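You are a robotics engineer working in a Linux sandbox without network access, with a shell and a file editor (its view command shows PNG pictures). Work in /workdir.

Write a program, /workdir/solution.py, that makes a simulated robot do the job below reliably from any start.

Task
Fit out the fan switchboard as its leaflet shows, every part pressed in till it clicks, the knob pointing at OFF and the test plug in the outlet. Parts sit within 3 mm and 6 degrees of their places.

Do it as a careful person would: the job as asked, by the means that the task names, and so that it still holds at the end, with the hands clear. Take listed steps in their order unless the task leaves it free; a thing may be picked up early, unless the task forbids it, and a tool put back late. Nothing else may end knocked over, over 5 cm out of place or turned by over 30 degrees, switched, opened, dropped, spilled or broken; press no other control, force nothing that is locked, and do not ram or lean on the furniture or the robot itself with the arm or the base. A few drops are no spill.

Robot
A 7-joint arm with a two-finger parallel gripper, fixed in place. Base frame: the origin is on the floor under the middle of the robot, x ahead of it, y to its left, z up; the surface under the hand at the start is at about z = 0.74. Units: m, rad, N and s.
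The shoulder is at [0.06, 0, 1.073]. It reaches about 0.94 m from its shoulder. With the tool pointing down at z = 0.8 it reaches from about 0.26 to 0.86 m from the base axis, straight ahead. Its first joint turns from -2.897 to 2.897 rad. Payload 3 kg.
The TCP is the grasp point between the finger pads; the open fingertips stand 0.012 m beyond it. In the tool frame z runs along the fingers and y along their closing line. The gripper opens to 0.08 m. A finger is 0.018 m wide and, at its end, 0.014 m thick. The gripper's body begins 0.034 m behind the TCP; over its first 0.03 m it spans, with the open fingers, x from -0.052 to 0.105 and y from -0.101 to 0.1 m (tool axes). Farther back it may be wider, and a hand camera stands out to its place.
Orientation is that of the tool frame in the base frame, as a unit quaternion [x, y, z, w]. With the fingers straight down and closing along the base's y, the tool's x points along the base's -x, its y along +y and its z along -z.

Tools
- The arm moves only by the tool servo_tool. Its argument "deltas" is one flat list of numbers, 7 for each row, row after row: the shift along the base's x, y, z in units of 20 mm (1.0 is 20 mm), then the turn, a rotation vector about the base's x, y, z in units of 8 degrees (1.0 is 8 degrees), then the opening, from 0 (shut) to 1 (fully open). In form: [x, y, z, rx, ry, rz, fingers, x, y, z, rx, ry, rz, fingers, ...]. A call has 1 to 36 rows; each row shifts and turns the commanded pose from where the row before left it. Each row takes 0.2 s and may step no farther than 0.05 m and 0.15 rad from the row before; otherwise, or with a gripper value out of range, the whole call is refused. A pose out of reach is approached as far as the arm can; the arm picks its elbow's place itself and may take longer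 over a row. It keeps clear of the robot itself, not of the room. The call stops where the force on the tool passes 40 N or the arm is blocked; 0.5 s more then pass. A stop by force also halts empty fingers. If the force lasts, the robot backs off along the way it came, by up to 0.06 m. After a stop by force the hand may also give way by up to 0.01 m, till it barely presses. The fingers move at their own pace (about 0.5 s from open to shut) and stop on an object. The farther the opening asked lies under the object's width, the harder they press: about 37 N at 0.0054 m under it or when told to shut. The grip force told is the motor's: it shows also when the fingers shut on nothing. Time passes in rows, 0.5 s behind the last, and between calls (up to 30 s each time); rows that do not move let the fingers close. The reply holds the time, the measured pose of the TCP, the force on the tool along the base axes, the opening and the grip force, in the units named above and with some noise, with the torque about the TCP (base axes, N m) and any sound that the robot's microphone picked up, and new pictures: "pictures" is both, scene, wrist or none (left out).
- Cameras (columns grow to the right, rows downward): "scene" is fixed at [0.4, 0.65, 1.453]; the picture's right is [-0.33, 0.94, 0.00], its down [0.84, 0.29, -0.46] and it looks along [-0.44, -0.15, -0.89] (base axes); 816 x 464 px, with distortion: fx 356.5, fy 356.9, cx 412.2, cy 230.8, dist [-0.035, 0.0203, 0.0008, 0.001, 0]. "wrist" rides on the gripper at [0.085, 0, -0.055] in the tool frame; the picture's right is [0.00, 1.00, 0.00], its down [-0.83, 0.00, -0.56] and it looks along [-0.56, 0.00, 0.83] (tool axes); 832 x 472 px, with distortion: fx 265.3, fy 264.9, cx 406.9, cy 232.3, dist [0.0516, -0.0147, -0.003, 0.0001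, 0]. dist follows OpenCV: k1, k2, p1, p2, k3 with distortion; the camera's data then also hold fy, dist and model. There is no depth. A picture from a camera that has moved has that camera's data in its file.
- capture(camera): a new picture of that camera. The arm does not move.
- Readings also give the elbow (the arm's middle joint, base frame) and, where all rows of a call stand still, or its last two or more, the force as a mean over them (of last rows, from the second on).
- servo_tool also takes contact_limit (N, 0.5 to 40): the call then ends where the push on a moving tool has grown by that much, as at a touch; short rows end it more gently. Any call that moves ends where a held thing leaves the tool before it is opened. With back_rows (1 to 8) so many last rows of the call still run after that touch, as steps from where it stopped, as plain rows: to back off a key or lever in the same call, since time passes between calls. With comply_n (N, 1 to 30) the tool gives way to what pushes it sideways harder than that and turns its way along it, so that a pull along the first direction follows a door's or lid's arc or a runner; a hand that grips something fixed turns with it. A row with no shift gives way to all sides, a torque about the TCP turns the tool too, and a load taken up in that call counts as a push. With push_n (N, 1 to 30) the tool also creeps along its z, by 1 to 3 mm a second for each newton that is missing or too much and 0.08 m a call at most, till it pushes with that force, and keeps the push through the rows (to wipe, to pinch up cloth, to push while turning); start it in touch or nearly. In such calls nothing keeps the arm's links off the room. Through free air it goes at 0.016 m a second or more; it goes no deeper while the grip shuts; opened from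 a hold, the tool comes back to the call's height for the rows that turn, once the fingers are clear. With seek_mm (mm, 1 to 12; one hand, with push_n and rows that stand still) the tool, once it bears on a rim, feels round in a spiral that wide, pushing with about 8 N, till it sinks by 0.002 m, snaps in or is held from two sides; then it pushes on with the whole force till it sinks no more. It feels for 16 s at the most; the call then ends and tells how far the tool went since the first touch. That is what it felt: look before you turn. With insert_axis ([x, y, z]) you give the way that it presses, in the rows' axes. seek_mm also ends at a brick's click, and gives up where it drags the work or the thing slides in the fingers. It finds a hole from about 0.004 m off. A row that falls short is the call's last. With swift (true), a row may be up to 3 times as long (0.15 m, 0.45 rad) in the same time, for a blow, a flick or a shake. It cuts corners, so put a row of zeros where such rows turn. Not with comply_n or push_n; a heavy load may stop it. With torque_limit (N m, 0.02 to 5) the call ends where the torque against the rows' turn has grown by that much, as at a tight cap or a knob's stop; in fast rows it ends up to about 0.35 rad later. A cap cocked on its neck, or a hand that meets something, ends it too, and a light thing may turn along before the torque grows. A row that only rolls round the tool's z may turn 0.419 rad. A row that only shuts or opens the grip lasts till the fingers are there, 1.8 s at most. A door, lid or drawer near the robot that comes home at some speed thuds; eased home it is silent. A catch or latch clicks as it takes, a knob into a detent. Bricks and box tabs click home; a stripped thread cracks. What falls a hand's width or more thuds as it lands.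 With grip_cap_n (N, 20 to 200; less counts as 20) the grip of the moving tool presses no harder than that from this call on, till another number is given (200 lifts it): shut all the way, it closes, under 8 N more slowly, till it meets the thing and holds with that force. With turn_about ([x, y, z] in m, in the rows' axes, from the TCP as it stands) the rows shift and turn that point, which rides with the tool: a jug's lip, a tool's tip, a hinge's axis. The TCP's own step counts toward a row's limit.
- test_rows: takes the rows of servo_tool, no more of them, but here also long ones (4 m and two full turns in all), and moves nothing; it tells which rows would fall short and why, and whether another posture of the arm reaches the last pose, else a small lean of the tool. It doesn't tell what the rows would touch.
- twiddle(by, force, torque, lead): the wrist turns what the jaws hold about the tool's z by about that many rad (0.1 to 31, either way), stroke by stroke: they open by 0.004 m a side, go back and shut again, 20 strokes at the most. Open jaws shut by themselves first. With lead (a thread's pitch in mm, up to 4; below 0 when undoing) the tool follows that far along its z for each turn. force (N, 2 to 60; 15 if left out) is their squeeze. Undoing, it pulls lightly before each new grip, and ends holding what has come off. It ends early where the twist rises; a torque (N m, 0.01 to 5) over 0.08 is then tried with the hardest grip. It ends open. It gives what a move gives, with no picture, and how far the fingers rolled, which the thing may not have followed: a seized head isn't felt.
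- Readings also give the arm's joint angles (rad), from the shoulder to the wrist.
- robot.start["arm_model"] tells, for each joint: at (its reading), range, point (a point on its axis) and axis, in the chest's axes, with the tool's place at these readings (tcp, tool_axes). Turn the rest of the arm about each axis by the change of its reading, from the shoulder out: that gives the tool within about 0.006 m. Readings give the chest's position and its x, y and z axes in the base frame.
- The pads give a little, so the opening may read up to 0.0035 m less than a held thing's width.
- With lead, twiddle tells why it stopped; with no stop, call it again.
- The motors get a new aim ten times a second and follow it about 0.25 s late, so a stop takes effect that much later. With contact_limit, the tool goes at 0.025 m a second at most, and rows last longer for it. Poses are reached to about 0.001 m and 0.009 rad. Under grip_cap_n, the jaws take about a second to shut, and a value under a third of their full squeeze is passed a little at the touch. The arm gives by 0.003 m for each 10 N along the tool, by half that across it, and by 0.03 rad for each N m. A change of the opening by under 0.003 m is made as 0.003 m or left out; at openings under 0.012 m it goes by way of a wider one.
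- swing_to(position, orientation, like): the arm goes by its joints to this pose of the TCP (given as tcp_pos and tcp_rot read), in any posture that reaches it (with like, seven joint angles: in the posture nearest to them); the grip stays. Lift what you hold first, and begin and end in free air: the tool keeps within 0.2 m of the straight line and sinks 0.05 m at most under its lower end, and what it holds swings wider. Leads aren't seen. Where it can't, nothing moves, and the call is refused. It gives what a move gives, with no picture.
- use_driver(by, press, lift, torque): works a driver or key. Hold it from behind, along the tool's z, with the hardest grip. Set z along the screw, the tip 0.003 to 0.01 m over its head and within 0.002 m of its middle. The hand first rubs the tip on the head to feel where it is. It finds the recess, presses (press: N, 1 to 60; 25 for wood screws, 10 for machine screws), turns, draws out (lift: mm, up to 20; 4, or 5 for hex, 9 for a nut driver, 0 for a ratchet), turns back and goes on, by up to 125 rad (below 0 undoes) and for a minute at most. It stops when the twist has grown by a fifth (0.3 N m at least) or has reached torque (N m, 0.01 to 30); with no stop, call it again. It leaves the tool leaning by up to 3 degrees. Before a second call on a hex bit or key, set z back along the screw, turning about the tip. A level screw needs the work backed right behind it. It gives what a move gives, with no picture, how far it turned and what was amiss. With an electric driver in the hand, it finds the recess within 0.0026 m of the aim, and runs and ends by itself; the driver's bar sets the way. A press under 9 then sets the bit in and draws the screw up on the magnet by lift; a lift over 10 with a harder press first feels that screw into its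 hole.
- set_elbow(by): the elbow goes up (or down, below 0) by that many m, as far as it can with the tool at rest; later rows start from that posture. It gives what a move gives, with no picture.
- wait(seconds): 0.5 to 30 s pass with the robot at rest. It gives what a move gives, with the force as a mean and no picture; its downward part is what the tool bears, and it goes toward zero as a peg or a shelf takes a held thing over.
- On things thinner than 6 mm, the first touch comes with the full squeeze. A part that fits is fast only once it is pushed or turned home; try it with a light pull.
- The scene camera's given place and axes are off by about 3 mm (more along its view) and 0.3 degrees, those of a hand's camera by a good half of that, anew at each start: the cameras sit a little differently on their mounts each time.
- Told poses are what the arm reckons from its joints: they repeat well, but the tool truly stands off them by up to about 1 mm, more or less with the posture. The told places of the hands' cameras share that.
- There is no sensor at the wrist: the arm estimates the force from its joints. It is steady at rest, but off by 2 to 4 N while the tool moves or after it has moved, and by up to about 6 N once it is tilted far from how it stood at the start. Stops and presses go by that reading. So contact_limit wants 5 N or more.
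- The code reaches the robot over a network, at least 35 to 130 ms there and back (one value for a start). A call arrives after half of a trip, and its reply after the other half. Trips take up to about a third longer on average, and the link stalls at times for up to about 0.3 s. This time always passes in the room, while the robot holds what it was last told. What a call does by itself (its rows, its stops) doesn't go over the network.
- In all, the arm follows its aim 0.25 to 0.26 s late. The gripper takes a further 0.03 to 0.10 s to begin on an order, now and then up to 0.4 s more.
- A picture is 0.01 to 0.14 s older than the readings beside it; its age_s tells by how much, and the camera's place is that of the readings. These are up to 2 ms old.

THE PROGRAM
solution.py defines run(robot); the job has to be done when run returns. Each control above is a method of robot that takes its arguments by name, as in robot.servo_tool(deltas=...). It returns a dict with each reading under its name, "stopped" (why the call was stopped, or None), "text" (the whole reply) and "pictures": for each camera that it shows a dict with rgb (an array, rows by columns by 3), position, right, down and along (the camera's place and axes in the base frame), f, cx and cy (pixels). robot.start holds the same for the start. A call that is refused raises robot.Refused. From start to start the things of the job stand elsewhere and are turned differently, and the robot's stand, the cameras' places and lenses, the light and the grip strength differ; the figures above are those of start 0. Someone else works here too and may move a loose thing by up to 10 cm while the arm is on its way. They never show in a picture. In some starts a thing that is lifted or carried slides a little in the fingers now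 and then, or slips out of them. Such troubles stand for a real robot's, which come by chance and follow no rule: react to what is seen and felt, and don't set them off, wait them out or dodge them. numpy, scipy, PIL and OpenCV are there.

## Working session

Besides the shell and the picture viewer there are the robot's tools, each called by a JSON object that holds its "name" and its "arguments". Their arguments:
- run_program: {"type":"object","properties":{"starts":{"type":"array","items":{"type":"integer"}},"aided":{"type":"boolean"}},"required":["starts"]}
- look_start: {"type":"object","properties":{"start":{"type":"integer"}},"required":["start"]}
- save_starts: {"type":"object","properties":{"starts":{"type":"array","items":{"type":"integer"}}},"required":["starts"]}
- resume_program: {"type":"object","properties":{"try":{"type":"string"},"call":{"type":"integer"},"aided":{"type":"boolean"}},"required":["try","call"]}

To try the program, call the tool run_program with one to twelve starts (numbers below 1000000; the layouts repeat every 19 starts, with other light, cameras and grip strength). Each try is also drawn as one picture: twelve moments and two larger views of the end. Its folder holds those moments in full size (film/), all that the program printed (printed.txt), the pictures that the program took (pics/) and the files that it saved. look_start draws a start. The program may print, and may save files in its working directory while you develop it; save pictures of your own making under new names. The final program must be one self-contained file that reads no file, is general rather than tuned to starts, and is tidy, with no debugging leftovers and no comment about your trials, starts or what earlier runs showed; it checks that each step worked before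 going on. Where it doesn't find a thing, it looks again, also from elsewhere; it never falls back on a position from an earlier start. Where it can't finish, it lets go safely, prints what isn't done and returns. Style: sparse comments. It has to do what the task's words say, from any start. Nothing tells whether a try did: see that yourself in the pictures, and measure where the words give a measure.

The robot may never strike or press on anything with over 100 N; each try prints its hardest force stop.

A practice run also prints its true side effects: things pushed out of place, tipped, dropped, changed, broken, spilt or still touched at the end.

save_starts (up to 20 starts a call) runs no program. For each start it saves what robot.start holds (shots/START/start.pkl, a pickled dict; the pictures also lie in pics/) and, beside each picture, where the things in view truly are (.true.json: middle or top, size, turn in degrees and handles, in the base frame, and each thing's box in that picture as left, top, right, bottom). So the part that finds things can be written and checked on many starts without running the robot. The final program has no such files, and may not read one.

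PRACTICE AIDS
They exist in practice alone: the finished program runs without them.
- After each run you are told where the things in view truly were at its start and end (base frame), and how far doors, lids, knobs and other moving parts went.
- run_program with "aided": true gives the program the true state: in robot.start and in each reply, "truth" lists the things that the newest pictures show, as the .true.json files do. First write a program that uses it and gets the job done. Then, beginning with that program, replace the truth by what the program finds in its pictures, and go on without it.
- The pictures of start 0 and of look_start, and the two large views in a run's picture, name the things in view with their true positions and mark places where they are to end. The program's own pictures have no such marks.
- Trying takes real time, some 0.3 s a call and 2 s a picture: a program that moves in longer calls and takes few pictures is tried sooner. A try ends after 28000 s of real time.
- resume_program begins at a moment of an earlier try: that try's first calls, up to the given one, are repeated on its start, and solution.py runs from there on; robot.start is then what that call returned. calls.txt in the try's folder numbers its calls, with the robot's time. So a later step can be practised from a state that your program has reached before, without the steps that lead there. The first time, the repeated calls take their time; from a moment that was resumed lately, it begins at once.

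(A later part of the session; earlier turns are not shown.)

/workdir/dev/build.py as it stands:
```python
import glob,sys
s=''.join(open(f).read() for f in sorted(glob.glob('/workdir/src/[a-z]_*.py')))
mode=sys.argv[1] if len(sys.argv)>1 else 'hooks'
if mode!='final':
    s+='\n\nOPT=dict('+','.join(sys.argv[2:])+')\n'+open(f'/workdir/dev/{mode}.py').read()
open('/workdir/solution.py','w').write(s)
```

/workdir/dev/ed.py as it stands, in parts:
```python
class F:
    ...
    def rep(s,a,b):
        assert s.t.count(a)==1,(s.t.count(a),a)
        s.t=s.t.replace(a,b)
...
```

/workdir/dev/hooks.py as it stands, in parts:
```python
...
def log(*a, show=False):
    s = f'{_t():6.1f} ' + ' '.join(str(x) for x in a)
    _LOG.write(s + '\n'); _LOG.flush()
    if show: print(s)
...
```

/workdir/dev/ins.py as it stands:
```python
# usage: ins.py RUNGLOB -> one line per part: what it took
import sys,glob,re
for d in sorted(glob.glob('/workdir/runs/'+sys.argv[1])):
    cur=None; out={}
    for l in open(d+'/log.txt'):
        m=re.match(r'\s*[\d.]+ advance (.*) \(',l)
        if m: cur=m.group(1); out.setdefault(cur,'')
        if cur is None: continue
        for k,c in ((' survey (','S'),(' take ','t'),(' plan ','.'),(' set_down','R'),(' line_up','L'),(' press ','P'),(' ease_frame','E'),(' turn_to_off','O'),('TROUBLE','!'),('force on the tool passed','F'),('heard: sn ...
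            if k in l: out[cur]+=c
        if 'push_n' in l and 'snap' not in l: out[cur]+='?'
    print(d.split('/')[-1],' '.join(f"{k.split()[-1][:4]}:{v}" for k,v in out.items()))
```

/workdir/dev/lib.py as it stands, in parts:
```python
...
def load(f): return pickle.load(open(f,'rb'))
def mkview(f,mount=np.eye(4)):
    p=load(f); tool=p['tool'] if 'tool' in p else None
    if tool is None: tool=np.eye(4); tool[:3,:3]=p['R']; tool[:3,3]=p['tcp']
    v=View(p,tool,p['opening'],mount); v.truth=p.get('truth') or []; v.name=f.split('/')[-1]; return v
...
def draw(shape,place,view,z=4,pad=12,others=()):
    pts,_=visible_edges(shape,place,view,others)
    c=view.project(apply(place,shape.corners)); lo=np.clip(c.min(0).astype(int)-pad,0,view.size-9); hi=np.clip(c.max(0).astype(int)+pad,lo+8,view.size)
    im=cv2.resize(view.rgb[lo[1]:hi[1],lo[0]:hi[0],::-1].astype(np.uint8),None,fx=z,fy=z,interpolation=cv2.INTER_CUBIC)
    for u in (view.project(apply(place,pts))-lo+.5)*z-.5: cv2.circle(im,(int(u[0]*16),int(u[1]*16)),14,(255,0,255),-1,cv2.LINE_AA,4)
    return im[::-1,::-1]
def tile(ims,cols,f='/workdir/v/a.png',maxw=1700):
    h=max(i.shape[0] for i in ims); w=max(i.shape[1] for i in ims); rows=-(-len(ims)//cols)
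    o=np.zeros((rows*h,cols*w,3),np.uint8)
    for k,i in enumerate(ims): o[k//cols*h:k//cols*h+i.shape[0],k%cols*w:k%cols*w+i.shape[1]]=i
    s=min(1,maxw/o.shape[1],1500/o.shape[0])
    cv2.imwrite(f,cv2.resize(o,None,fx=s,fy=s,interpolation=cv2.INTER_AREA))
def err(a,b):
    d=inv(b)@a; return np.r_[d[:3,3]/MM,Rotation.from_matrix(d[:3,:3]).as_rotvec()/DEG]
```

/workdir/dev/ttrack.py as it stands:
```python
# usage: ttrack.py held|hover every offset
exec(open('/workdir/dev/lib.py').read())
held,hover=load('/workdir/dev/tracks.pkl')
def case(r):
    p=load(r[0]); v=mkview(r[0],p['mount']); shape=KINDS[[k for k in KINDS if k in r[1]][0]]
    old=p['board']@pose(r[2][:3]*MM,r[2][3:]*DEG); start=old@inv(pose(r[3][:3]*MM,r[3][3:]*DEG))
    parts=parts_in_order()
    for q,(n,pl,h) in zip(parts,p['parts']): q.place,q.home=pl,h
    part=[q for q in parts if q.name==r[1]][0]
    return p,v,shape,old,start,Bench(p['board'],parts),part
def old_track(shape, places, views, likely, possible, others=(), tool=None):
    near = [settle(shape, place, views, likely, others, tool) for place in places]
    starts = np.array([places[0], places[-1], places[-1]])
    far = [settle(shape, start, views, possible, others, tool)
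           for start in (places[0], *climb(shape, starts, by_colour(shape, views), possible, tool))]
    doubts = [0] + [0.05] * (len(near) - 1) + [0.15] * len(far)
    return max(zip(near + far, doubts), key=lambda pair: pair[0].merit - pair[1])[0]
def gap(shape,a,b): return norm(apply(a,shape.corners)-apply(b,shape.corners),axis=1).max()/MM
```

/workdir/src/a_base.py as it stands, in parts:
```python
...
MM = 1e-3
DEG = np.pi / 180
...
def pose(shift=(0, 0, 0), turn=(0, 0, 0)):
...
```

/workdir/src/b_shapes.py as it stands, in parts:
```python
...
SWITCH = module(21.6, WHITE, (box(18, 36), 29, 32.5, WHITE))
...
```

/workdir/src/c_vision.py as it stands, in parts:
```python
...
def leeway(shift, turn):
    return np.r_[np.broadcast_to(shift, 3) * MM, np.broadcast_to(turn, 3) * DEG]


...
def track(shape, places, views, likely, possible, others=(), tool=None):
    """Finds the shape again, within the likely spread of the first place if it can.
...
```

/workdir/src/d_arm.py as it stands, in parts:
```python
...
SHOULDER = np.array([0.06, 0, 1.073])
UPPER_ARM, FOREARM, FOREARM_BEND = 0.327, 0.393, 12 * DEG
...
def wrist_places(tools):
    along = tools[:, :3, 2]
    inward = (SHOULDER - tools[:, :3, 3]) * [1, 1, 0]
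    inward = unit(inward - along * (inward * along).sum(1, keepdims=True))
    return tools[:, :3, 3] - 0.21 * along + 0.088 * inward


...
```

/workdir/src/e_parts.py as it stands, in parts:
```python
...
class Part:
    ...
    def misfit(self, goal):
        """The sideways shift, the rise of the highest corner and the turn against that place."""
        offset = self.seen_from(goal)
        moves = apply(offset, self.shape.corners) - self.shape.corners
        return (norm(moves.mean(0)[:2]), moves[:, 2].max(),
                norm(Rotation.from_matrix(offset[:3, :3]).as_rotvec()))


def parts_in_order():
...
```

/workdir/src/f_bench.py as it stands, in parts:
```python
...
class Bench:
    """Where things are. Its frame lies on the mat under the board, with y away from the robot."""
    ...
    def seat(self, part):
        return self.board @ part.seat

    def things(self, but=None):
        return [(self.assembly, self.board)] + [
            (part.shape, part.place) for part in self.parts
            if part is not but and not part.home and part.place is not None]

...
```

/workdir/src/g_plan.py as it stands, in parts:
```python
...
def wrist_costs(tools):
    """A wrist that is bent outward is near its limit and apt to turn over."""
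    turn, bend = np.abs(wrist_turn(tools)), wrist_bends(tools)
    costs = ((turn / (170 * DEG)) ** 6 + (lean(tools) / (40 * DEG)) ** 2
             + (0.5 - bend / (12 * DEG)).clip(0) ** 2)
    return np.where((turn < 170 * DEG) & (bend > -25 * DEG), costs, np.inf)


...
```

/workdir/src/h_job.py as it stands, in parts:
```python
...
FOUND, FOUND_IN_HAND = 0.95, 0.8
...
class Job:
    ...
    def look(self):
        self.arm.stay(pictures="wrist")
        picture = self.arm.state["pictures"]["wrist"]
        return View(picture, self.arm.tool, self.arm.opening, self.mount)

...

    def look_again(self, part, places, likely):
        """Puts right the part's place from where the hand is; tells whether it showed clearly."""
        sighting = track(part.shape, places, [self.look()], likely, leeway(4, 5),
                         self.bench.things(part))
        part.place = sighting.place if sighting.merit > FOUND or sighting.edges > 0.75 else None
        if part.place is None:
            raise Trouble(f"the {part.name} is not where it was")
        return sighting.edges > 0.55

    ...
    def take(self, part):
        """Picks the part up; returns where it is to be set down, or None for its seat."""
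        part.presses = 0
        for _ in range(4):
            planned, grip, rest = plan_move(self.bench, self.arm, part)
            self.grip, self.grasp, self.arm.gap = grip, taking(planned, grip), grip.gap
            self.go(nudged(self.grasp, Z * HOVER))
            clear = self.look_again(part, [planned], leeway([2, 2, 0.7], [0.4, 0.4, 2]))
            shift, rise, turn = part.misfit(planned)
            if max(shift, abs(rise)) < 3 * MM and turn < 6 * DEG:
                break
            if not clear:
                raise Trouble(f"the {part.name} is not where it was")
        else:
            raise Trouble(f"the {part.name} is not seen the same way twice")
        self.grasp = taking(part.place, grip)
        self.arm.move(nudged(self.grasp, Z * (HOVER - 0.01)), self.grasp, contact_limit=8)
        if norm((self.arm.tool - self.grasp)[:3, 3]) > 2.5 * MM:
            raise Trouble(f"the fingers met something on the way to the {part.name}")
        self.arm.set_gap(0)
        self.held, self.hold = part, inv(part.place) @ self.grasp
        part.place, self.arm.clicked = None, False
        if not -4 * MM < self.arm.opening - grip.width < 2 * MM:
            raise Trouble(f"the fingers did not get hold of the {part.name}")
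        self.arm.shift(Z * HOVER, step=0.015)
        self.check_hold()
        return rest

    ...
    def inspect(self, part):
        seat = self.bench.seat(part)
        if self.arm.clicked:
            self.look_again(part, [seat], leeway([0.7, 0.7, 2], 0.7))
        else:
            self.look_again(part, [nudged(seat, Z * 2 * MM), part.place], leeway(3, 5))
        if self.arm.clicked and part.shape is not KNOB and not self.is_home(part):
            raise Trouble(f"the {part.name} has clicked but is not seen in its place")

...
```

```bash
cd /workdir && python3 dev/ins.py '033*'; for s in 45 46 47 48; do echo == $s; grep -B5 'TROUBLE' runs/033_start$s/log.txt | grep -v ' view ' | sed -E "s/ F \[[^]]*\]//; s/ q \[[^]]*\]//" | cut -c1-230; done
```

```text
033_start38 fuse:St.Rt.L* lamp:t.LF* swit:t.Rt.L* swit:t.LF* regu:t.L* outl:t.L* fram:t.LEP* knob:t.L* plug:t.Rt..Rt..Rt..L*
033_start44 fuse:St.Rt.L* lamp:t.L* swit:t.L* swit:t.L* regu:t.L* outl:t.L* fram:t.LP* knob:t.L* plug:t.L*
033_start45 fuse:St.L* lamp:t.LF* swit:t.L*!S swit:t.LF* regu:t.L* outl:t.v!St.v!St.L* fram:t.LEP* knob:t.L*O plug:t.Rt.L*
033_start46 fuse:St.L* lamp:t.L*F swit:t.L* swit:t.L* regu:t.L* outl:t.L* fram:t..v!Stt!St.!St.LP* knob:t.L* plug:t.L*
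033_start47 fuse:St.L* lamp:t.L* swit:t.L* swit:t.L* regu:t.L* outl:t.L* fram:t.v!St.LEt.LEP* knob:t.L* plug:t.L*
033_start48 fuse:St.L* lamp:t.L* swit:t.v!St.L* swit:t.L* regu:t.L* outl:t.L* fram:t.LEP* knob:t.L* plug:t.Rt.L*
== 45
 138.5    #61 n4  [-33.5   0.8  59.5 179.8  -0.5  -2.1] miss [ 0.4 -0.1  0.9 -0.  -0.  -0. ] op 49.0 
 138.5 inspect first switch (call 61)
 139.4    #62 n2 {'pictures': 'wrist'} [-33.7   0.9  59.4 179.7  -0.5  -2.2] miss [-0.1 -0.1  0.1 -0.  -0.1  0. ] op 49.0 
 139.4   track [-30.    0.8 -15.7   1.9  -9.8  -1.8] moved [ 3.7  0.8  2.3  1.9 -9.8 -1.8] e0.76 c0.93 m0.00
 139.4 TROUBLE the first switch has clicked but is not seen in its place
--
 248.1   track [-131.8 -137.3  -39.    -0.1   -0.3  -73.2] moved [-0.6  0.5 -0.   0.1  0.3 -0.1] e0.85 c0.82 m0.89
 251.5    #114 n4 {'contact_limit': 8} [-132.  -136.8   -5.9  144.5 -107.     0.3] miss [-0.3 -0.1 -0.1  0.1 -0.1 -0.1] op 58.2 
 253.0    #115 n1  [-131.9 -136.9   -6.   144.5 -107.     0.3] miss [ 0.1 -0.   0.1  0.   0.  -0. ] op 44.8 
 254.3    #116 n4  [-132.2 -136.7   34.6 -144.6  107.1   -0.6] miss [-0.2  0.3  4.4  0.3  0.   0. ] op 0.0 ['stopped in row 4: the held thing left the tool; the commande']
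 254.3 TROUBLE the outlet has left the fingers
--
 302.9    #142 n4 {'contact_limit': 8} [-138.3 -140.7   -6.   108.3  143.3   -1.2] miss [-0.2  0.2 -0.1  0.2  0.2 -0.1] op 57.6 
 304.3    #143 n1  [-138.3 -140.9   -6.2  108.3  143.3   -1.2] miss [-0.1 -0.   0.2  0.   0.   0. ] op 44.8 
 305.7    #144 n4  [-138.  -140.5   38.9  108.3  143.3   -1.2] miss [ 0.1  0.3 -0.1  0.   0.   0. ] op 35.5 
 305.7 insert outlet (call 144)
 306.4    #146 n40  [-138.  -140.7   41.9  108.3  143.3   -1.2] miss [ 205.5 -140.9   10.3    1.1   -0.6   74.1] op 0.0 ['stopped in row 1: the held thing left the tool; the commande']
 306.4 TROUBLE the arm was stopped on its way
== 46
 222.2    #108 n4 {'contact_limit': 8} [-195.4  159.6  -23.1 -119.6  134.4   -0.3] miss [-0.1  0.   0.   0.2 -0.1 -0.3] op 39.7 
 223.4    #109 n1  [-195.4  159.6  -23.1 -119.6  134.4   -0.3] miss [ 0.  0.  0. -0.  0.  0.] op 25.8 
 224.9    #110 n4  [-195.6  159.8   22.1 -119.6  134.5   -0.2] miss [ 0.   0.2 -0.2 -0.1  0.   0. ] op 25.8 
 224.9 insert cover frame (call 110)
 226.9    #111 n30  [-191.1   58.9   47.5 -122.6  131.7   -0.3] miss [  58.8 -295.2   -1.     0.1    0.  -175.9] op 0.0 ['stopped in row 7: the held thing left the tool; the commande']
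 226.9 TROUBLE the arm was stopped on its way
--
 255.7 take cover frame (call 133)
 255.7    no reach [ 104.1    0.    16.5  127.3 -127.3   -0. ]
 255.7    no reach [-201.9   58.5   45.8  102.6  111.5  -31.7]
 255.7    no reach [ 104.1    0.    16.5 -127.3 -127.3    0. ]
 255.7    no reach [-201.9   58.5   45.8  112.6 -103.6   34.9]
 255.7 TROUBLE the hand finds no way to take the cover frame
--
 314.1  plan cover frame grip [-104.1   -4.8  -15.2  -23.5   23.5   87.8] gap 40 rest [   0.  -136.   -39.2    0.    -0.   180. ] 0.6s
 343.7    #160 n19  [  6.1  71.9  46.4 119.7 129.8  -4.8] miss [ 0.8 -0.2  1.1 -0.  -0.1  0.1] op 39.7 
 344.7    #161 n2 {'pictures': 'wrist'} [  6.3  71.8  46.7 119.7 129.8  -4.8] miss [-0.1  0.2 -0.3 -0.   0.   0. ] op 39.7 
 344.7   track [-97.   64.3 -14.1 -33.6  -0.8  -0.9] moved [ 0.6  6.3  2.5  1.   2.1 -5.1] e0.38 c0.35 m0.00
 344.7 TROUBLE the cover frame is not where it was
== 47
 229.9    #105 n4 {'contact_limit': 8} [-143.4  133.5  -22.9  123.3 -130.9    0.5] miss [ 0.5  0.3 -0.3  0.1 -0.1 -0.2] op 39.8 
 230.9    #106 n1  [-143.4  133.3  -23.1  123.  -130.5    0.2] miss [ 0.1 -0.   0.2 -0.4  0.2 -0. ] op 26.0 
 232.3    #107 n4  [-143.   133.    21.2  123.2 -130.7    0.4] miss [ 0.5 -0.4  0.7  0.3 -0.1  0. ] op 26.0 
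 232.3 insert cover frame (call 107)
 236.9    #108 n32  [ -8.6   0.9  48.  179.4  10.5   0.2] miss [   0.8 -112.7   -0.7   -0.2   -0.2   83.3] op 0.0 ['stopped in row 20: the held thing left the tool; the command']
 236.9 TROUBLE the arm was stopped on its way
== 48
 117.5    #53 n4 {'contact_limit': 8} [ 143.8 -123.7   -7.3  132.8 -120.3    1.1] miss [ 0.2  0.1 -0.3 -0.1  0.1 -0. ] op 58.1 
 119.0    #54 n1  [ 143.7 -123.7   -7.4  132.8 -120.3    1.1] miss [-0.   0.1  0.1  0.   0.  -0. ] op 44.2 
 120.4    #55 n4  [ 143.8 -123.9   37.5  132.8 -120.3    1.1] miss [ 0.1  0.   0.1  0.   0.  -0. ] op 44.2 
 120.4 insert first switch (call 55)
 122.4    #56 n15  [ 70.4 -72.3  64.7 163.4 -74.6   1. ] miss [104.1  72.5 -11.    0.2   0.4  49.1] op 0.0 ['stopped in row 7: the held thing left the tool; the commande']
 122.4 TROUBLE the arm was stopped on its way
```

```bash
cd /workdir && for r in 033_start45 033_start44 033_start48 032_start40; do echo -n "$r: "; grep -A1 -E "n4 \{'contact_limit': 8\}" runs/$r/log.txt | grep ' n1 ' | sed -E 's/.* op ([0-9.]+).*/\1/' | tr '\n' ' '; echo; done; grep -h -c 'left the tool' runs/02[0-3]*/log.txt runs/03[23]*/log.txt | tr '\n' ' '; echo; grep -B4 -H 'left the tool' runs/0[123]*/log.txt | grep -E 'insert |set_down|left the tool|track' | sed -E "s/ F \[[^]]*\]//; s/ q \[[^]]*\]//; s/miss \[[^]]*\]//; s/runs.//; s/.log.txt//; s/the held thing.*//" | cut -c1-150 | grep -v '^02[4-9]\|^03[01]' | tail -50
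```

```text
033_start45: 44.2 44.2 44.2 44.2 44.2 44.8 44.8 44.8 26.2 23.0 40.0 39.4 
033_start44: 20.7 44.0 44.0 44.0 44.0 44.0 44.8 25.9 22.9 39.2 
033_start48: 44.2 44.2 44.2 44.2 44.2 44.2 44.6 26.1 22.8 37.0 39.3 
032_start40: 44.3 44.3 44.3 44.3 44.3 44.3 44.8 26.3 26.3 23.0 36.9 39.4 
0 0 0 0 0 0 1 0 2 0 0 1 0 1 0 0 0 0 0 0 2 0 0 0 0 1 0 0 0 0 0 2 1 1 1 
018_start2- 238.0 insert outlet (call 117)
018_start2: 239.6    #118 n16  [-140.4  -99.4   66.   147.6 -102.6   -0. ]  op 0.0 ['stopped in row 6: 
020_start18- 253.1 insert outlet (call 117)
020_start18: 255.1    #118 n12  [ -34.3  -32.1   65.8 -178.5   20.     0.9]  op 0.0 ['stopped in row 7: 
022_start20-  64.9 insert fuse (call 29)
022_start20:  66.1    #30 n6  [-166.7  -44.9   53.6 -177.    31.5    1.1]  op 0.0 ['stopped in row 4: 
022_start20- 669.8 insert fuse (call 281)
022_start20: 671.6    #282 n14  [-111.7 -114.5   53.5  152.6  -94.7    0.5]  op 0.0 ['stopped in row 6: 
022_start23- 214.9 insert outlet (call 107)
022_start23: 216.6    #108 n21  [  -6.5 -121.7   64.8  142.  -110.     0.4]  op 0.0 ['stopped in row 6: 
022_start36- 161.2   track [ 107.9 -144.3  -39.3   -1.1   -0.7  -27.6] moved [-1.1  0.2 -0.9 -0.   0.3  0.5] e0.78 c0.87 m0.00
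022_start36: 167.2    #80 n4  [ 107.6 -143.3   38.8  174.4  -42.9    1.1]  op 0.9 ['stopped in row 4: 
023_start29- 310.0   track [  62.3 -122.5  -39.1    0.3    0.  -148.5] moved [-0.3  0.  -0.1  0.1  0.1 -0.2] e0.83 c0.26 m0.63
023_start29: 315.7    #159 n4  [  62.4 -123.    38.2  -49.   172.8   -0.2]  op 0.0 ['stopped in row 4: 
023_start29- 366.9 set_down (call 187)
023_start29: 368.5    #188 n19  [  50.8 -121.2   28.3  166.4  -58.6   -1.8]  op 0.0 ['stopped in row 6: 
032_start40- 173.9 insert regulator (call 83)
032_start40: 175.4    #84 n12  [ 115.4  -65.2   64.5 -169.1   60.9    0.1]  op 0.0 ['stopped in row 5: 
033_start45- 248.1   track [-131.8 -137.3  -39.    -0.1   -0.3  -73.2] moved [-0.6  0.5 -0.   0.1  0.3 -0.1] e0.85 c0.82 m0.89
033_start45: 254.3    #116 n4  [-132.2 -136.7   34.6 -144.6  107.1   -0.6]  op 0.0 ['stopped in row 4: 
033_start45- 305.7 insert outlet (call 144)
033_start45: 306.4    #146 n40  [-138.  -140.7   41.9  108.3  143.3   -1.2]  op 0.0 ['stopped in row 1: 
033_start46- 224.9 insert cover frame (call 110)
033_start46: 226.9    #111 n30  [-191.1   58.9   47.5 -122.6  131.7   -0.3]  op 0.0 ['stopped in row 7: 
033_start47- 232.3 insert cover frame (call 107)
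033_start47: 236.9    #108 n32  [ -8.6   0.9  48.  179.4  10.5   0.2]  op 0.0 ['stopped in row 20: 
033_start48- 120.4 insert first switch (call 55)
033_start48: 122.4    #56 n15  [ 70.4 -72.3  64.7 163.4 -74.6   1. ]  op 0.0 ['stopped in row 7: 
```

```bash
cd /workdir && awk '$1>=226 && $1<=420' runs/033_start46/log.txt | grep -E ' plan | track |TROUBLE|   cover frame |no reach|heard|survey|take' | cut -c1-200; cat > /tmp/v.py <<'EOF'
exec(open('/workdir/dev/lib.py').read())
import re
ims=[]
def show(R,n,shape=None,pl=None,z=1,pad=40):
    p=load(f'/workdir/runs/{R}/v{n:03d}.pkl'); v=mkview(f'/workdir/runs/{R}/v{n:03d}.pkl',p['mount'])
    if shape is None: im=v.rgb[::-1,::-1,::-1].astype(np.uint8)
    else: im=draw(shape,p['board']@pose(np.array(pl[:3])*MM,np.array(pl[3:])*DEG),v,z=z,pad=pad)
    ims.append(cv2.resize(im,None,fx=600/max(im.shape),fy=600/max(im.shape)))
def vn(R,t):
    return [int(l.split()[-1]) for l in open(f'/workdir/runs/{R}/log.txt') if ' view ' in l and abs(float(l.split()[0])-t)<0.05][0]
R='033_start46'; n=vn(R,344.7)
show(R,n); show(R,n-7); show(R,n-5)
R='033_start45'; show(R,vn(R,139.4),SWITCH,[-30,0.8,-15.7,1.9,-9.8,-1.8],3,20)
tile(ims,2)
EOF
python3 /tmp/v.py
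```

```text
 226.9 TROUBLE the arm was stopped on its way
 227.9 survey (call 112)
 255.7    cover frame [ -97.3   57.6  -12.9    2.1  -51.9 -167.5]
 255.7 take cover frame (call 133)
 255.7    no reach [ 104.1    0.    16.5  127.3 -127.3   -0. ]
 255.7    no reach [-201.9   58.5   45.8  102.6  111.5  -31.7]
 255.7    no reach [ 104.1    0.    16.5 -127.3 -127.3    0. ]
 255.7    no reach [-201.9   58.5   45.8  112.6 -103.6   34.9]
 255.7 TROUBLE the hand finds no way to take the cover frame
 255.7 survey (call 137)
 314.1    cover frame [ -97.1   57.7  -12.5    2.   -52.2 -167.5]
 314.1 take cover frame (call 158)
 314.1  plan cover frame grip [-104.1   -4.8  -15.2  -23.5   23.5   87.8] gap 40 rest [   0.  -136.   -39.2    0.    -0.   180. ] 0.6s
 344.7   track [-97.   64.3 -14.1 -33.6  -0.8  -0.9] moved [ 0.6  6.3  2.5  1.   2.1 -5.1] e0.38 c0.35 m0.00
 344.7 TROUBLE the cover frame is not where it was
 346.5 survey (call 162)
 377.8    cover frame [-78.2 129.3 -39.4  -0.1  -0.1 178.5]
 377.8 take cover frame (call 183)
 377.8  plan cover frame grip [-104.1    0.   -16.5    0.     0.   -90. ] gap 40 rest None 0.1s
 408.9   track [-78.3 128.4 -39.9  -0.2  -0.2 178.7] moved [ 0.1  0.9 -0.5 -0.1  0.1  0.1] e0.87 c0.96 m0.00
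```

View /workdir/v/a.png

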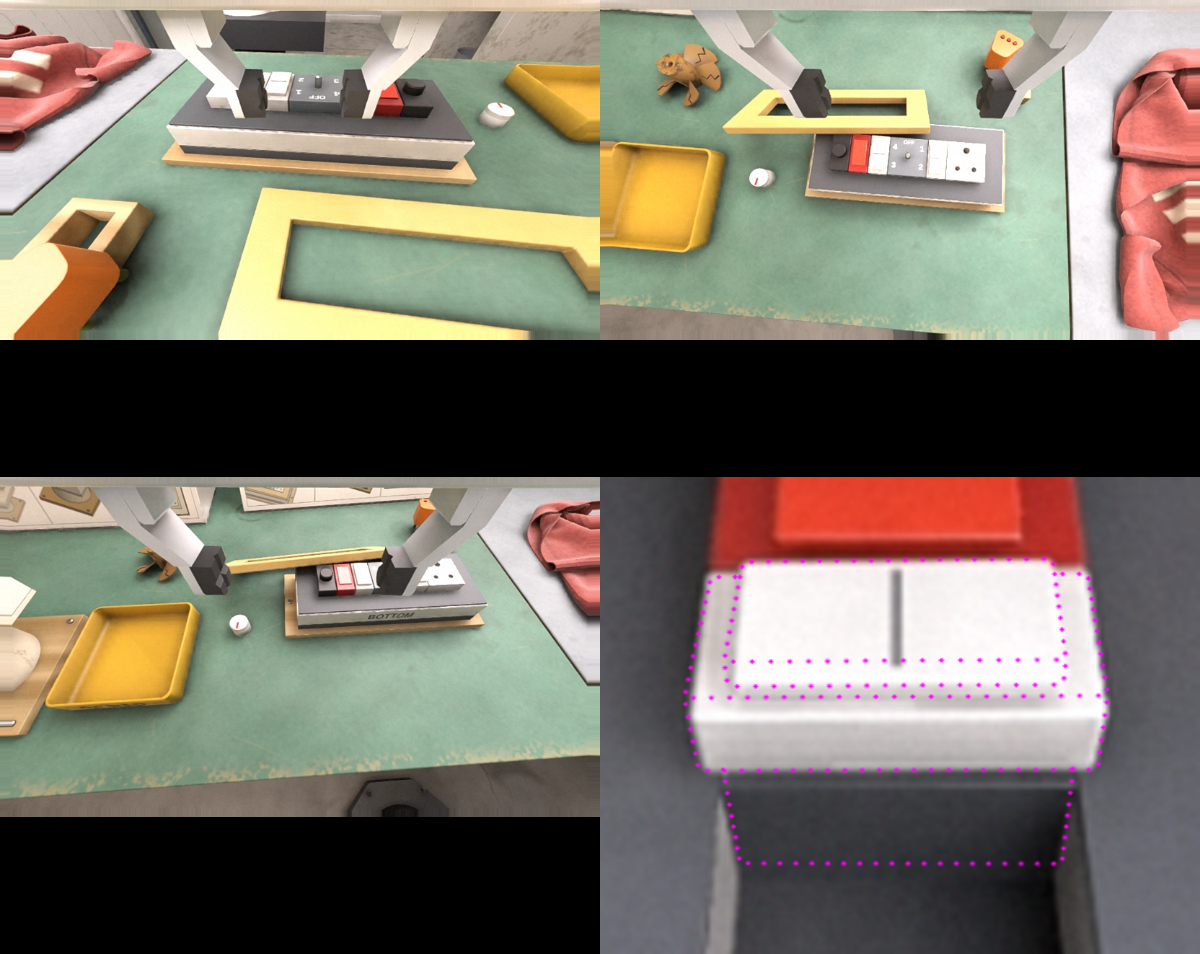

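```bash
cd /workdir && cat > /tmp/e.py <<'EOF'
exec(open('/workdir/dev/ed.py').read())
with F('g_plan.py') as f:
    f.rep('''    return np.where((turn < 170 * DEG) & (bend > -25 * DEG), costs, np.inf)
''','''    in_reach = norm(wrist_places(tools) - SHOULDER, axis=1) < UPPER_ARM + FOREARM - 5 * MM
    return np.where(in_reach & (turn < 170 * DEG) & (bend > -25 * DEG), costs, np.inf)
''')
with F('h_job.py') as f:
    f.rep('''    def look_again(self, part, places, likely):
''','''    def look_again(self, part, places, likely, possible):
''')
    f.rep('''        sighting = track(part.shape, places, [self.look()], likely, leeway(4, 5),
                         self.bench.things(part))
''','''        others = self.bench.things(part)
        sighting = track(part.shape, places, [self.look()], likely, possible, others)
''')
    f.rep('''leeway([2, 2, 0.7], [0.4, 0.4, 2]))
''','''leeway([2, 2, 0.7], [0.4, 0.4, 2]),
                                    leeway(4, 5))
''')
    f.rep('''leeway([0.7, 0.7, 2], 0.7))
''','''leeway([0.7, 0.7, 2], 0.7), leeway([1, 1, 3], 1))
''')
    f.rep('''part.place], leeway(3, 5))
''','''part.place], leeway(3, 5),
                            leeway(4, 5))
''')
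EOF
python3 /tmp/e.py
cat > /tmp/t8.py <<'EOF'
exec(open('/workdir/dev/ttrack.py').read())
import re
k=int(sys.argv[1]); recs=[]
for d in sorted(glob.glob('/workdir/runs/02[2-3]*')+glob.glob('/workdir/runs/03[23]*')):
    L=open(d+'/log.txt').read().splitlines()
    for i,l in enumerate(L):
        m=re.match(r'\s*[\d.]+ inspect (.*) \(',l)
        if m and (' click ' in L[i+4] and 'no click' not in L[i+4] or 'has clicked' in L[i+4]): recs.append((d+f"/v{int(L[i+2].split()[-1]):03d}.pkl",m.group(1)))
for f,name in recs[k::2]:
    p=load(f); v=mkview(f,p['mount']); parts=parts_in_order()
    for q,(n,pl,h) in zip(parts,p['parts']): q.place,q.home=pl,h
    part=[q for q in parts if q.name==name][0]; b=Bench(p['board'],parts); seat=b.seat(part)
    s=track(part.shape,[seat],[v],leeway([0.7,0.7,2],0.7),leeway([1,1,3],1),b.things(part)); part.place=s.place
    sh,ri,tu=part.misfit(seat)
    if not(s.merit>FOUND+.1 and sh<2.3*MM and abs(ri)<3.5*MM and tu<4*DEG): print(f[14:],name,err(s.place,seat),f'e{s.edges:.2f} c{s.colour:.2f} m{s.marks:.2f} sh{sh/MM:.1f} ri{ri/MM:.1f}')
print(len(recs))
EOF
export OMP_NUM_THREADS=1; python3 /tmp/t8.py 0 & python3 /tmp/t8.py 1; wait
```

```text
032_start39/v026.pkl second switch [-1.95 -0.6   1.35  0.21  4.47  0.69] e0.76 c0.89 m0.00 sh0.7 ri2.2
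236
022_start23/v043.pkl knob [ 0.   -0.57  0.98  0.56 -0.08  8.66] e0.86 c0.89 m0.87 sh0.7 ri1.1
033_start45/v057.pkl knob [-0.44  0.42  0.58  0.52 -0.02 15.48] e0.65 c0.70 m0.86 sh0.6 ri0.7
236
```

```bash
cd /workdir && python3 dev/build.py hooks DROP=0.6
```

```text
(no output)
```

{"name": "run_program", "arguments": {"starts": [121,122,123,124,125,126], "aided": true}}

```text
start 121: the program ran to its end; ended at 1044 s after 498 calls; force stops 0; side effects: none; picture: runs/034_start121/film.png
truly, at the start (base frame, m): black fuse module middle [0.479, 0.341, 0.758], turned -164.0 degrees; red lamp module middle [0.275, 0.381, 0.755], turned 43.0 degrees; white switch module middle [0.344, 0.353, 0.756], turned -53.0 degrees; grey regulator module middle [0.439, 0.23, 0.759], turned -103.0 degrees; white switch module middle [0.389, 0.289, 0.756], turned -25.0 degrees; white outlet module middle [0.198, 0.477, 0.754], turned -118.0 degrees; cover frame middle [0.412, 0.654, 0.745], turned -50.0 degrees; speed knob middle [0.278, 0.629, 0.749], turned -135.0 degrees; orange test plug middle [0.589, 0.513, 0.763], turned 104.0 degrees; red t-shirt middle [0.651, 0.215, 0.757], its own corners (two of the hem, then the upper outer ends) [[0.76, 0.241, 0.757], [0.616, 0.302, 0.753], [0.489, 0.128, 0.761], [0.585, 0.095, 0.784]], the middle of its top edge [0.646, 0.154, 0.741], 36% lying open
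truly, at the end (base frame, m): black fuse module middle [0.333, 0.537, 0.78], turned 135.0 degrees; red lamp module middle [0.349, 0.521, 0.778], turned -45.0 degrees; white switch module middle [0.413, 0.457, 0.778], turned 135.0 degrees; grey regulator module middle [0.389, 0.481, 0.782], turned -45.0 degrees; white switch module middle [0.365, 0.505, 0.778], turned -45.0 degrees; white outlet module middle [0.437, 0.433, 0.777], turned -45.0 degrees; cover frame middle [0.389, 0.481, 0.785], turned 135.0 degrees; speed knob middle [0.389, 0.481, 0.8], turned -45.0 degrees; orange test plug middle [0.437, 0.434, 0.796], turned -45.0 degrees; switchboard leaflet middle [0.603, 0.733, 0.873], turned -41.0 degrees; red t-shirt middle [0.651, 0.215, 0.757], its own corners (two of the hem, then the upper outer ends) [[0.76, 0.241, 0.757], [0.616, 0.303, 0.753], [0.489, 0.128, 0.761], [0.585, 0.095, 0.784]], the middle of its top edge [0.646, 0.154, 0.741], 36% lying open; yellow scrap tray middle [0.113, 0.658, 0.752], turned -45.0 degrees
 432.1 TROUBLE the arm was stopped on its way
 768.3 TROUBLE the arm was stopped on its way
All parts have clicked home.
1044.3 end {'calls': 498, 'views': 123}

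start 122: the program ran to its end; ended at 1347 s after 662 calls; force stops 1, the hardest at 40 N; side effects: none; picture: runs/034_start122/film.png
truly, at the start (base frame, m): black fuse module middle [0.426, 0.271, 0.758], turned 26.0 degrees; red lamp module middle [0.419, 0.122, 0.755], turned 81.0 degrees; white switch module middle [0.394, 0.191, 0.756], turned 128.0 degrees; grey regulator module middle [0.598, 0.051, 0.759], turned -114.0 degrees; white switch module middle [0.393, 0.434, 0.756], turned -61.0 degrees; white outlet module middle [0.446, 0.361, 0.754], turned 112.0 degrees; cover frame middle [0.712, 0.307, 0.745], turned -97.0 degrees; speed knob middle [0.529, 0.41, 0.749], turned 84.0 degrees; orange test plug middle [0.724, 0.1, 0.763], turned 59.0 degrees; red t-shirt middle [0.562, -0.158, 0.757], its own corners (two of the hem, then the upper outer ends) [[0.658, -0.217, 0.757], [0.599, -0.072, 0.753], [0.387, -0.105, 0.761], [0.431, -0.197, 0.784]], the middle of its top edge [0.515, -0.198, 0.741], 36% lying open
truly, at the end (base frame, m): black fuse module middle [0.565, 0.294, 0.781], turned 90.0 degrees; red lamp module middle [0.565, 0.271, 0.778], turned 90.0 degrees; white switch module middle [0.565, 0.181, 0.778], turned 90.0 degrees; grey regulator module middle [0.565, 0.215, 0.782], turned -90.0 degrees; white switch module middle [0.565, 0.249, 0.778], turned -90.0 degrees; white outlet module middle [0.565, 0.148, 0.777], turned -90.0 degrees; cover frame middle [0.565, 0.215, 0.785], turned 90.0 degrees; speed knob middle [0.565, 0.215, 0.8], turned -89.0 degrees; orange test plug middle [0.787, 0.161, 0.761], turned 150.0 degrees; cracked impeller middle [0.67, 0.543, 0.756], turned -90.0 degrees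; switchboard leaflet middle [0.911, 0.223, 0.873], turned -87.0 degrees; yellow scrap tray middle [0.495, 0.535, 0.752], turned -90.0 degrees; exhaust fan leaflet middle [0.869, 0.71, 0.873], turned -90.0 degrees; white grille middle [0.485, 0.71, 0.822], turned -90.0 degrees
 616.7 TROUBLE the hand finds no way to take the test plug
 659.5 TROUBLE the hand finds no way to take the test plug
 700.6 TROUBLE the hand finds no way to take the test plug
 739.2 TROUBLE the hand finds no way to take the test plug
 778.1 TROUBLE the hand finds no way to take the test plug
 817.2 TROUBLE the hand finds no way to take the test plug
 860.3 TROUBLE the hand finds no way to take the test plug
 903.5 TROUBLE the hand finds no way to take the test plug
 944.7 TROUBLE the hand finds no way to take the test plug
 986.2 TROUBLE the hand finds no way to take the test plug
1028.2 TROUBLE the hand finds no way to take the test plug
1069.8 TROUBLE the hand finds no way to take the test plug
1111.3 TROUBLE the hand finds no way to take the test plug
1152.0 TROUBLE the hand finds no way to take the test plug
1193.8 TROUBLE the hand finds no way to take the test plug
1235.2 TROUBLE the hand finds no way to take the test plug
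1279.3 TROUBLE the hand finds no way to take the test plug
Stopped: the hand finds no way to take the test plug.
Not fitted: test plug.
1347.2 end {'calls': 662, 'views': 195}

start 123: the program ran to its end; ended at 691 s after 334 calls; force stops 0; side effects: none; picture: runs/034_start123/film.png
truly, at the start (base frame, m): black fuse module middle [0.215, 0.359, 0.758], turned 98.0 degrees; red lamp module middle [0.19, 0.439, 0.755], turned -136.0 degrees; white switch module middle [0.27, 0.404, 0.756], turned 28.0 degrees; grey regulator module middle [0.339, 0.299, 0.759], turned 156.0 degrees; white switch module middle [0.057, 0.495, 0.756], turned 14.0 degrees; white outlet module middle [0.209, 0.625, 0.754], turned -145.0 degrees; cover frame middle [0.381, 0.599, 0.745], turned -49.0 degrees; speed knob middle [0.156, 0.49, 0.749], turned -174.0 degrees; orange test plug middle [0.491, 0.376, 0.761], turned -108.0 degrees; yellow scrap tray middle [0.042, 0.658, 0.752], turned -45.0 degrees; white grille middle [-0.088, 0.774, 0.822], turned -45.0 degrees; red spinner nut middle [-0.088, 0.774, 0.815], turned -45.0 degrees; cracked impeller middle [0.161, 0.787, 0.756], turned -45.0 degrees
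truly, at the end (base frame, m): black fuse module middle [0.263, 0.537, 0.781], turned 135.0 degrees; red lamp module middle [0.279, 0.521, 0.778], turned 135.0 degrees; white switch module middle [0.294, 0.505, 0.778], turned 135.0 degrees; grey regulator module middle [0.318, 0.481, 0.782], turned -45.0 degrees; white switch module middle [0.342, 0.457, 0.778], turned -45.0 degrees; white outlet module middle [0.366, 0.433, 0.777], turned -45.0 degrees; cover frame middle [0.318, 0.481, 0.785], turned 135.0 degrees; speed knob middle [0.318, 0.481, 0.8], turned -45.0 degrees; orange test plug middle [0.367, 0.434, 0.796], turned -45.0 degrees; switchboard leaflet middle [0.508, 0.736, 0.873], turned -46.0 degrees; red t-shirt middle [0.58, 0.215, 0.757], its own corners (two of the hem, then the upper outer ends) [[0.689, 0.241, 0.757], [0.545, 0.302, 0.753], [0.418, 0.128, 0.761], [0.514, 0.095, 0.784]], the middle of its top edge [0.575, 0.154, 0.741], 36% lying open; yellow scrap tray middle [0.042, 0.658, 0.752], turned -45.0 degrees
 525.4 TROUBLE the knob has left the fingers
All parts have clicked home.
 691.0 end {'calls': 334, 'views': 84}

start 124: the program ran to its end; ended at 1972 s after 924 calls; force stops 1, the hardest at 40 N; side effects: none; picture: runs/034_start124/film.png
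truly, at the start (base frame, m): black fuse module middle [0.032, 0.71, 0.758], turned -3.0 degrees; red lamp module middle [0.449, 0.396, 0.755], turned -114.0 degrees; white switch module middle [0.379, 0.441, 0.756], turned -84.0 degrees; grey regulator module middle [0.414, 0.624, 0.759], turned -169.0 degrees; white switch module middle [0.352, 0.393, 0.756], turned -103.0 degrees; white outlet module middle [0.26, 0.433, 0.754], turned -179.0 degrees; cover frame middle [0.194, 0.698, 0.745], turned -4.0 degrees; speed knob middle [0.023, 0.506, 0.749], turned -148.0 degrees; orange test plug middle [0.357, 0.74, 0.762], turned -167.0 degrees; white grille middle [-0.26, 0.485, 0.822], turned 0.0 degrees; yellow scrap tray middle [-0.085, 0.495, 0.752], turned 0.0 degrees; cracked impeller middle [-0.093, 0.67, 0.756], turned 0.0 degrees
truly, at the end (base frame, m): black fuse module middle [0.156, 0.565, 0.78], turned 0.0 degrees; red lamp module middle [0.178, 0.565, 0.778], turned 0.0 degrees; white switch module middle [0.201, 0.565, 0.778], turned 0.0 degrees; grey regulator module middle [0.235, 0.565, 0.782], turned 0.0 degrees; white switch module middle [0.269, 0.565, 0.778], turned 0.0 degrees; white outlet module middle [0.302, 0.565, 0.777], turned 0.0 degrees; cover frame middle [0.235, 0.565, 0.785], turned 0.0 degrees; speed knob middle [0.235, 0.565, 0.8], turned 0.0 degrees; orange test plug middle [0.269, 0.768, 0.761], turned -44.0 degrees; cracked impeller middle [-0.093, 0.67, 0.756], turned 0.0 degrees; switchboard leaflet middle [0.188, 0.918, 0.873], turned -4.0 degrees; yellow scrap tray middle [-0.085, 0.495, 0.752], turned 0.0 degrees; exhaust fan leaflet middle [-0.26, 0.869, 0.873], turned 0.0 degrees; white grille middle [-0.26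, 0.485, 0.822], turned 0.0 degrees
 143.6 TROUBLE the arm was stopped on its way
 174.5 TROUBLE the hand finds no way to take the fuse
 300.8 TROUBLE the fuse is not where it was
1144.1 TROUBLE the cover frame has left the fingers
1269.6 TROUBLE the test plug is not where it was
1300.0 TROUBLE the hand finds no way to take the test plug
1342.7 TROUBLE the hand finds no way to take the test plug
1385.1 TROUBLE the hand finds no way to take the test plug
1424.1 TROUBLE the hand finds no way to take the test plug
1462.9 TROUBLE the hand finds no way to take the test plug
1501.5 TROUBLE the hand finds no way to take the test plug
1541.1 TROUBLE the hand finds no way to take the test plug
1580.2 TROUBLE the hand finds no way to take the test plug
1617.6 TROUBLE the hand finds no way to take the test plug
1654.5 TROUBLE the hand finds no way to take the test plug
1693.0 TROUBLE the hand finds no way to take the test plug
1730.8 TROUBLE the hand finds no way to take the test plug
1770.4 TROUBLE the hand finds no way to take the test plug
1810.7 TROUBLE the hand finds no way to take the test plug
1849.5 TROUBLE the hand finds no way to take the test plug
1888.7 TROUBLE the hand finds no way to take the test plug
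1927.4 TROUBLE the hand finds no way to take the test plug
Stopped: the hand finds no way to take the test plug.
Not fitted: test plug.
1972.0 end {'calls': 924, 'views': 263}

start 125: the program ran to its end; ended at 914 s after 436 calls; force stops 2, the hardest at 40 N; side effects: none; picture: runs/034_start125/film.png
truly, at the start (base frame, m): black fuse module middle [0.557, -0.013, 0.759], turned 176.0 degrees; red lamp module middle [0.308, 0.052, 0.755], turned -164.0 degrees; white switch module middle [0.374, -0.017, 0.756], turned -96.0 degrees; grey regulator module middle [0.33, 0.174, 0.759], turned -44.0 degrees; white switch module middle [0.34, 0.281, 0.756], turned -33.0 degrees; white outlet module middle [0.342, 0.355, 0.754], turned -178.0 degrees; cover frame middle [0.617, 0.242, 0.745], turned -96.0 degrees; speed knob middle [0.464, 0.344, 0.749], turned 72.0 degrees; orange test plug middle [0.65, 0.062, 0.761], turned -146.0 degrees; yellow scrap tray middle [0.395, 0.485, 0.752], turned -90.0 degrees; white grille middle [0.385, 0.66, 0.822], turned -90.0 degrees; red spinner nut middle [0.385, 0.66, 0.815], turned -90.0 degrees; cracked impeller middle [0.57, 0.493, 0.756], turned -90.0 degrees
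truly, at the end (base frame, m): black fuse module middle [0.465, 0.244, 0.781], turned -90.0 degrees; red lamp module middle [0.465, 0.221, 0.778], turned -90.0 degrees; white switch module middle [0.465, 0.131, 0.778], turned -90.0 degrees; grey regulator module middle [0.465, 0.165, 0.782], turned -90.0 degrees; white switch module middle [0.465, 0.199, 0.778], turned 90.0 degrees; white outlet module middle [0.465, 0.097, 0.777], turned -90.0 degrees; cover frame middle [0.465, 0.165, 0.785], turned 90.0 degrees; speed knob middle [0.465, 0.165, 0.8], turned -90.0 degrees; orange test plug middle [0.466, 0.098, 0.796], turned -90.0 degrees; red t-shirt middle [0.462, -0.208, 0.757], its own corners (two of the hem, then the upper outer ends) [[0.558, -0.267, 0.757], [0.499, -0.122, 0.753], [0.287, -0.155, 0.761], [0.331, -0.247, 0.784]], the middle of its top edge [0.415, -0.248, 0.741], 36% lying open; switchboard leaflet middle [0.816, 0.219, 0.873], turned -87.0 degrees; yellow scrap tray middle [0.395, 0.485, 0.752], turned -90.0 degrees
 234.6 UNTWIST [2.03, 1.365, -1.55, 2.414, 1.452, 1.396, -1.944]
 505.1 TROUBLE the second switch is not where it was
 674.9 UNTWIST [2.84, -0.871, -1.983, 1.836, -1.093, 1.471, -0.398]
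All parts have clicked home.
 914.2 end {'calls': 436, 'views': 108}

start 126: the program ran to its end; ended at 2268 s after 1050 calls; force stops 2, the hardest at 40 N; side effects: none; picture: runs/034_start126/film.png
truly, at the start (base frame, m): black fuse module middle [0.37, 0.417, 0.758], turned -38.0 degrees; red lamp module middle [0.153, 0.482, 0.755], turned -16.0 degrees; white switch module middle [0.252, 0.381, 0.756], turned 97.0 degrees; grey regulator module middle [0.075, 0.519, 0.759], turned 165.0 degrees; white switch module middle [0.203, 0.419, 0.756], turned -68.0 degrees; white outlet module middle [-0.001, 0.591, 0.754], turned -116.0 degrees; cover frame middle [0.312, 0.715, 0.745], turned 121.0 degrees; speed knob middle [0.084, 0.678, 0.749], turned -141.0 degrees; orange test plug middle [0.439, 0.482, 0.761], turned -118.0 degrees; yellow scrap tray middle [-0.028, 0.728, 0.752], turned -45.0 degrees; cracked impeller middle [0.09, 0.857, 0.756], turned -45.0 degrees; white grille middle [-0.159, 0.845, 0.822], turned -45.0 degrees
truly, at the end (base frame, m): black fuse module middle [0.192, 0.608, 0.78], turned 135.0 degrees; red lamp module middle [0.208, 0.591, 0.778], turned -45.0 degrees; white switch module middle [0.272, 0.528, 0.779], turned 135.0 degrees; grey regulator module middle [0.248, 0.551, 0.782], turned -45.0 degrees; white switch module middle [0.224, 0.575, 0.778], turned -45.0 degrees; white outlet module middle [0.295, 0.504, 0.777], turned -45.0 degrees; cover frame middle [0.248, 0.551, 0.785], turned 135.0 degrees; speed knob middle [0.248, 0.551, 0.8], turned -46.0 degrees; orange test plug middle [0.454, 0.471, 0.76], turned 13.0 degrees; cracked impeller middle [0.09, 0.857, 0.756],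 turned -45.0 degrees; switchboard leaflet middle [0.492, 0.813, 0.873], turned -42.0 degrees; yellow scrap tray middle [-0.028, 0.728, 0.752], turned -45.0 degrees; white grille middle [-0.159, 0.845, 0.822], turned -45.0 degrees; exhaust fan leaflet middle [0.112, 1.116, 0.873], turned -45.0 degrees
 149.7 TROUBLE the fingers did not get hold of the fuse
 223.2 TROUBLE the fuse is not where it was
 296.3 TROUBLE the fingers did not get hold of the fuse
 333.7 TROUBLE the fuse is not to be seen
 393.6 TROUBLE the fuse is not to be seen
 496.6 TROUBLE the fingers did not get hold of the fuse
 575.1 TROUBLE the fingers did not get hold of the fuse
 656.0 TROUBLE the fingers did not get hold of the fuse
 694.9 TROUBLE the fuse is not to be seen
1259.9 TROUBLE the cover frame has turned in the fingers
1586.0 TROUBLE the hand finds no way to take the test plug
1624.2 TROUBLE the hand finds no way to take the test plug
1661.6 TROUBLE the hand finds no way to take the test plug
1699.3 TROUBLE the hand finds no way to take the test plug
1759.7 TROUBLE the hand finds no way to take the test plug
1798.3 TROUBLE the hand finds no way to take the test plug
1835.6 TROUBLE the hand finds no way to take the test plug
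1876.4 TROUBLE the hand finds no way to take the test plug
1915.1 TROUBLE the hand finds no way to take the test plug
1953.7 TROUBLE the hand finds no way to take the test plug
1990.7 TROUBLE the hand finds no way to take the test plug
2027.7 TROUBLE the hand finds no way to take the test plug
2065.5 TROUBLE the hand finds no way to take the test plug
2104.4 TROUBLE the hand finds no way to take the test plug
2143.2 TROUBLE the hand finds no way to take the test plug
2182.9 TROUBLE the hand finds no way to take the test plug
2220.7 TROUBLE the hand finds no way to take the test plug
Stopped: the hand finds no way to take the test plug.
Not fitted: test plug.
2267.4 end {'calls': 1050, 'views': 296}
```

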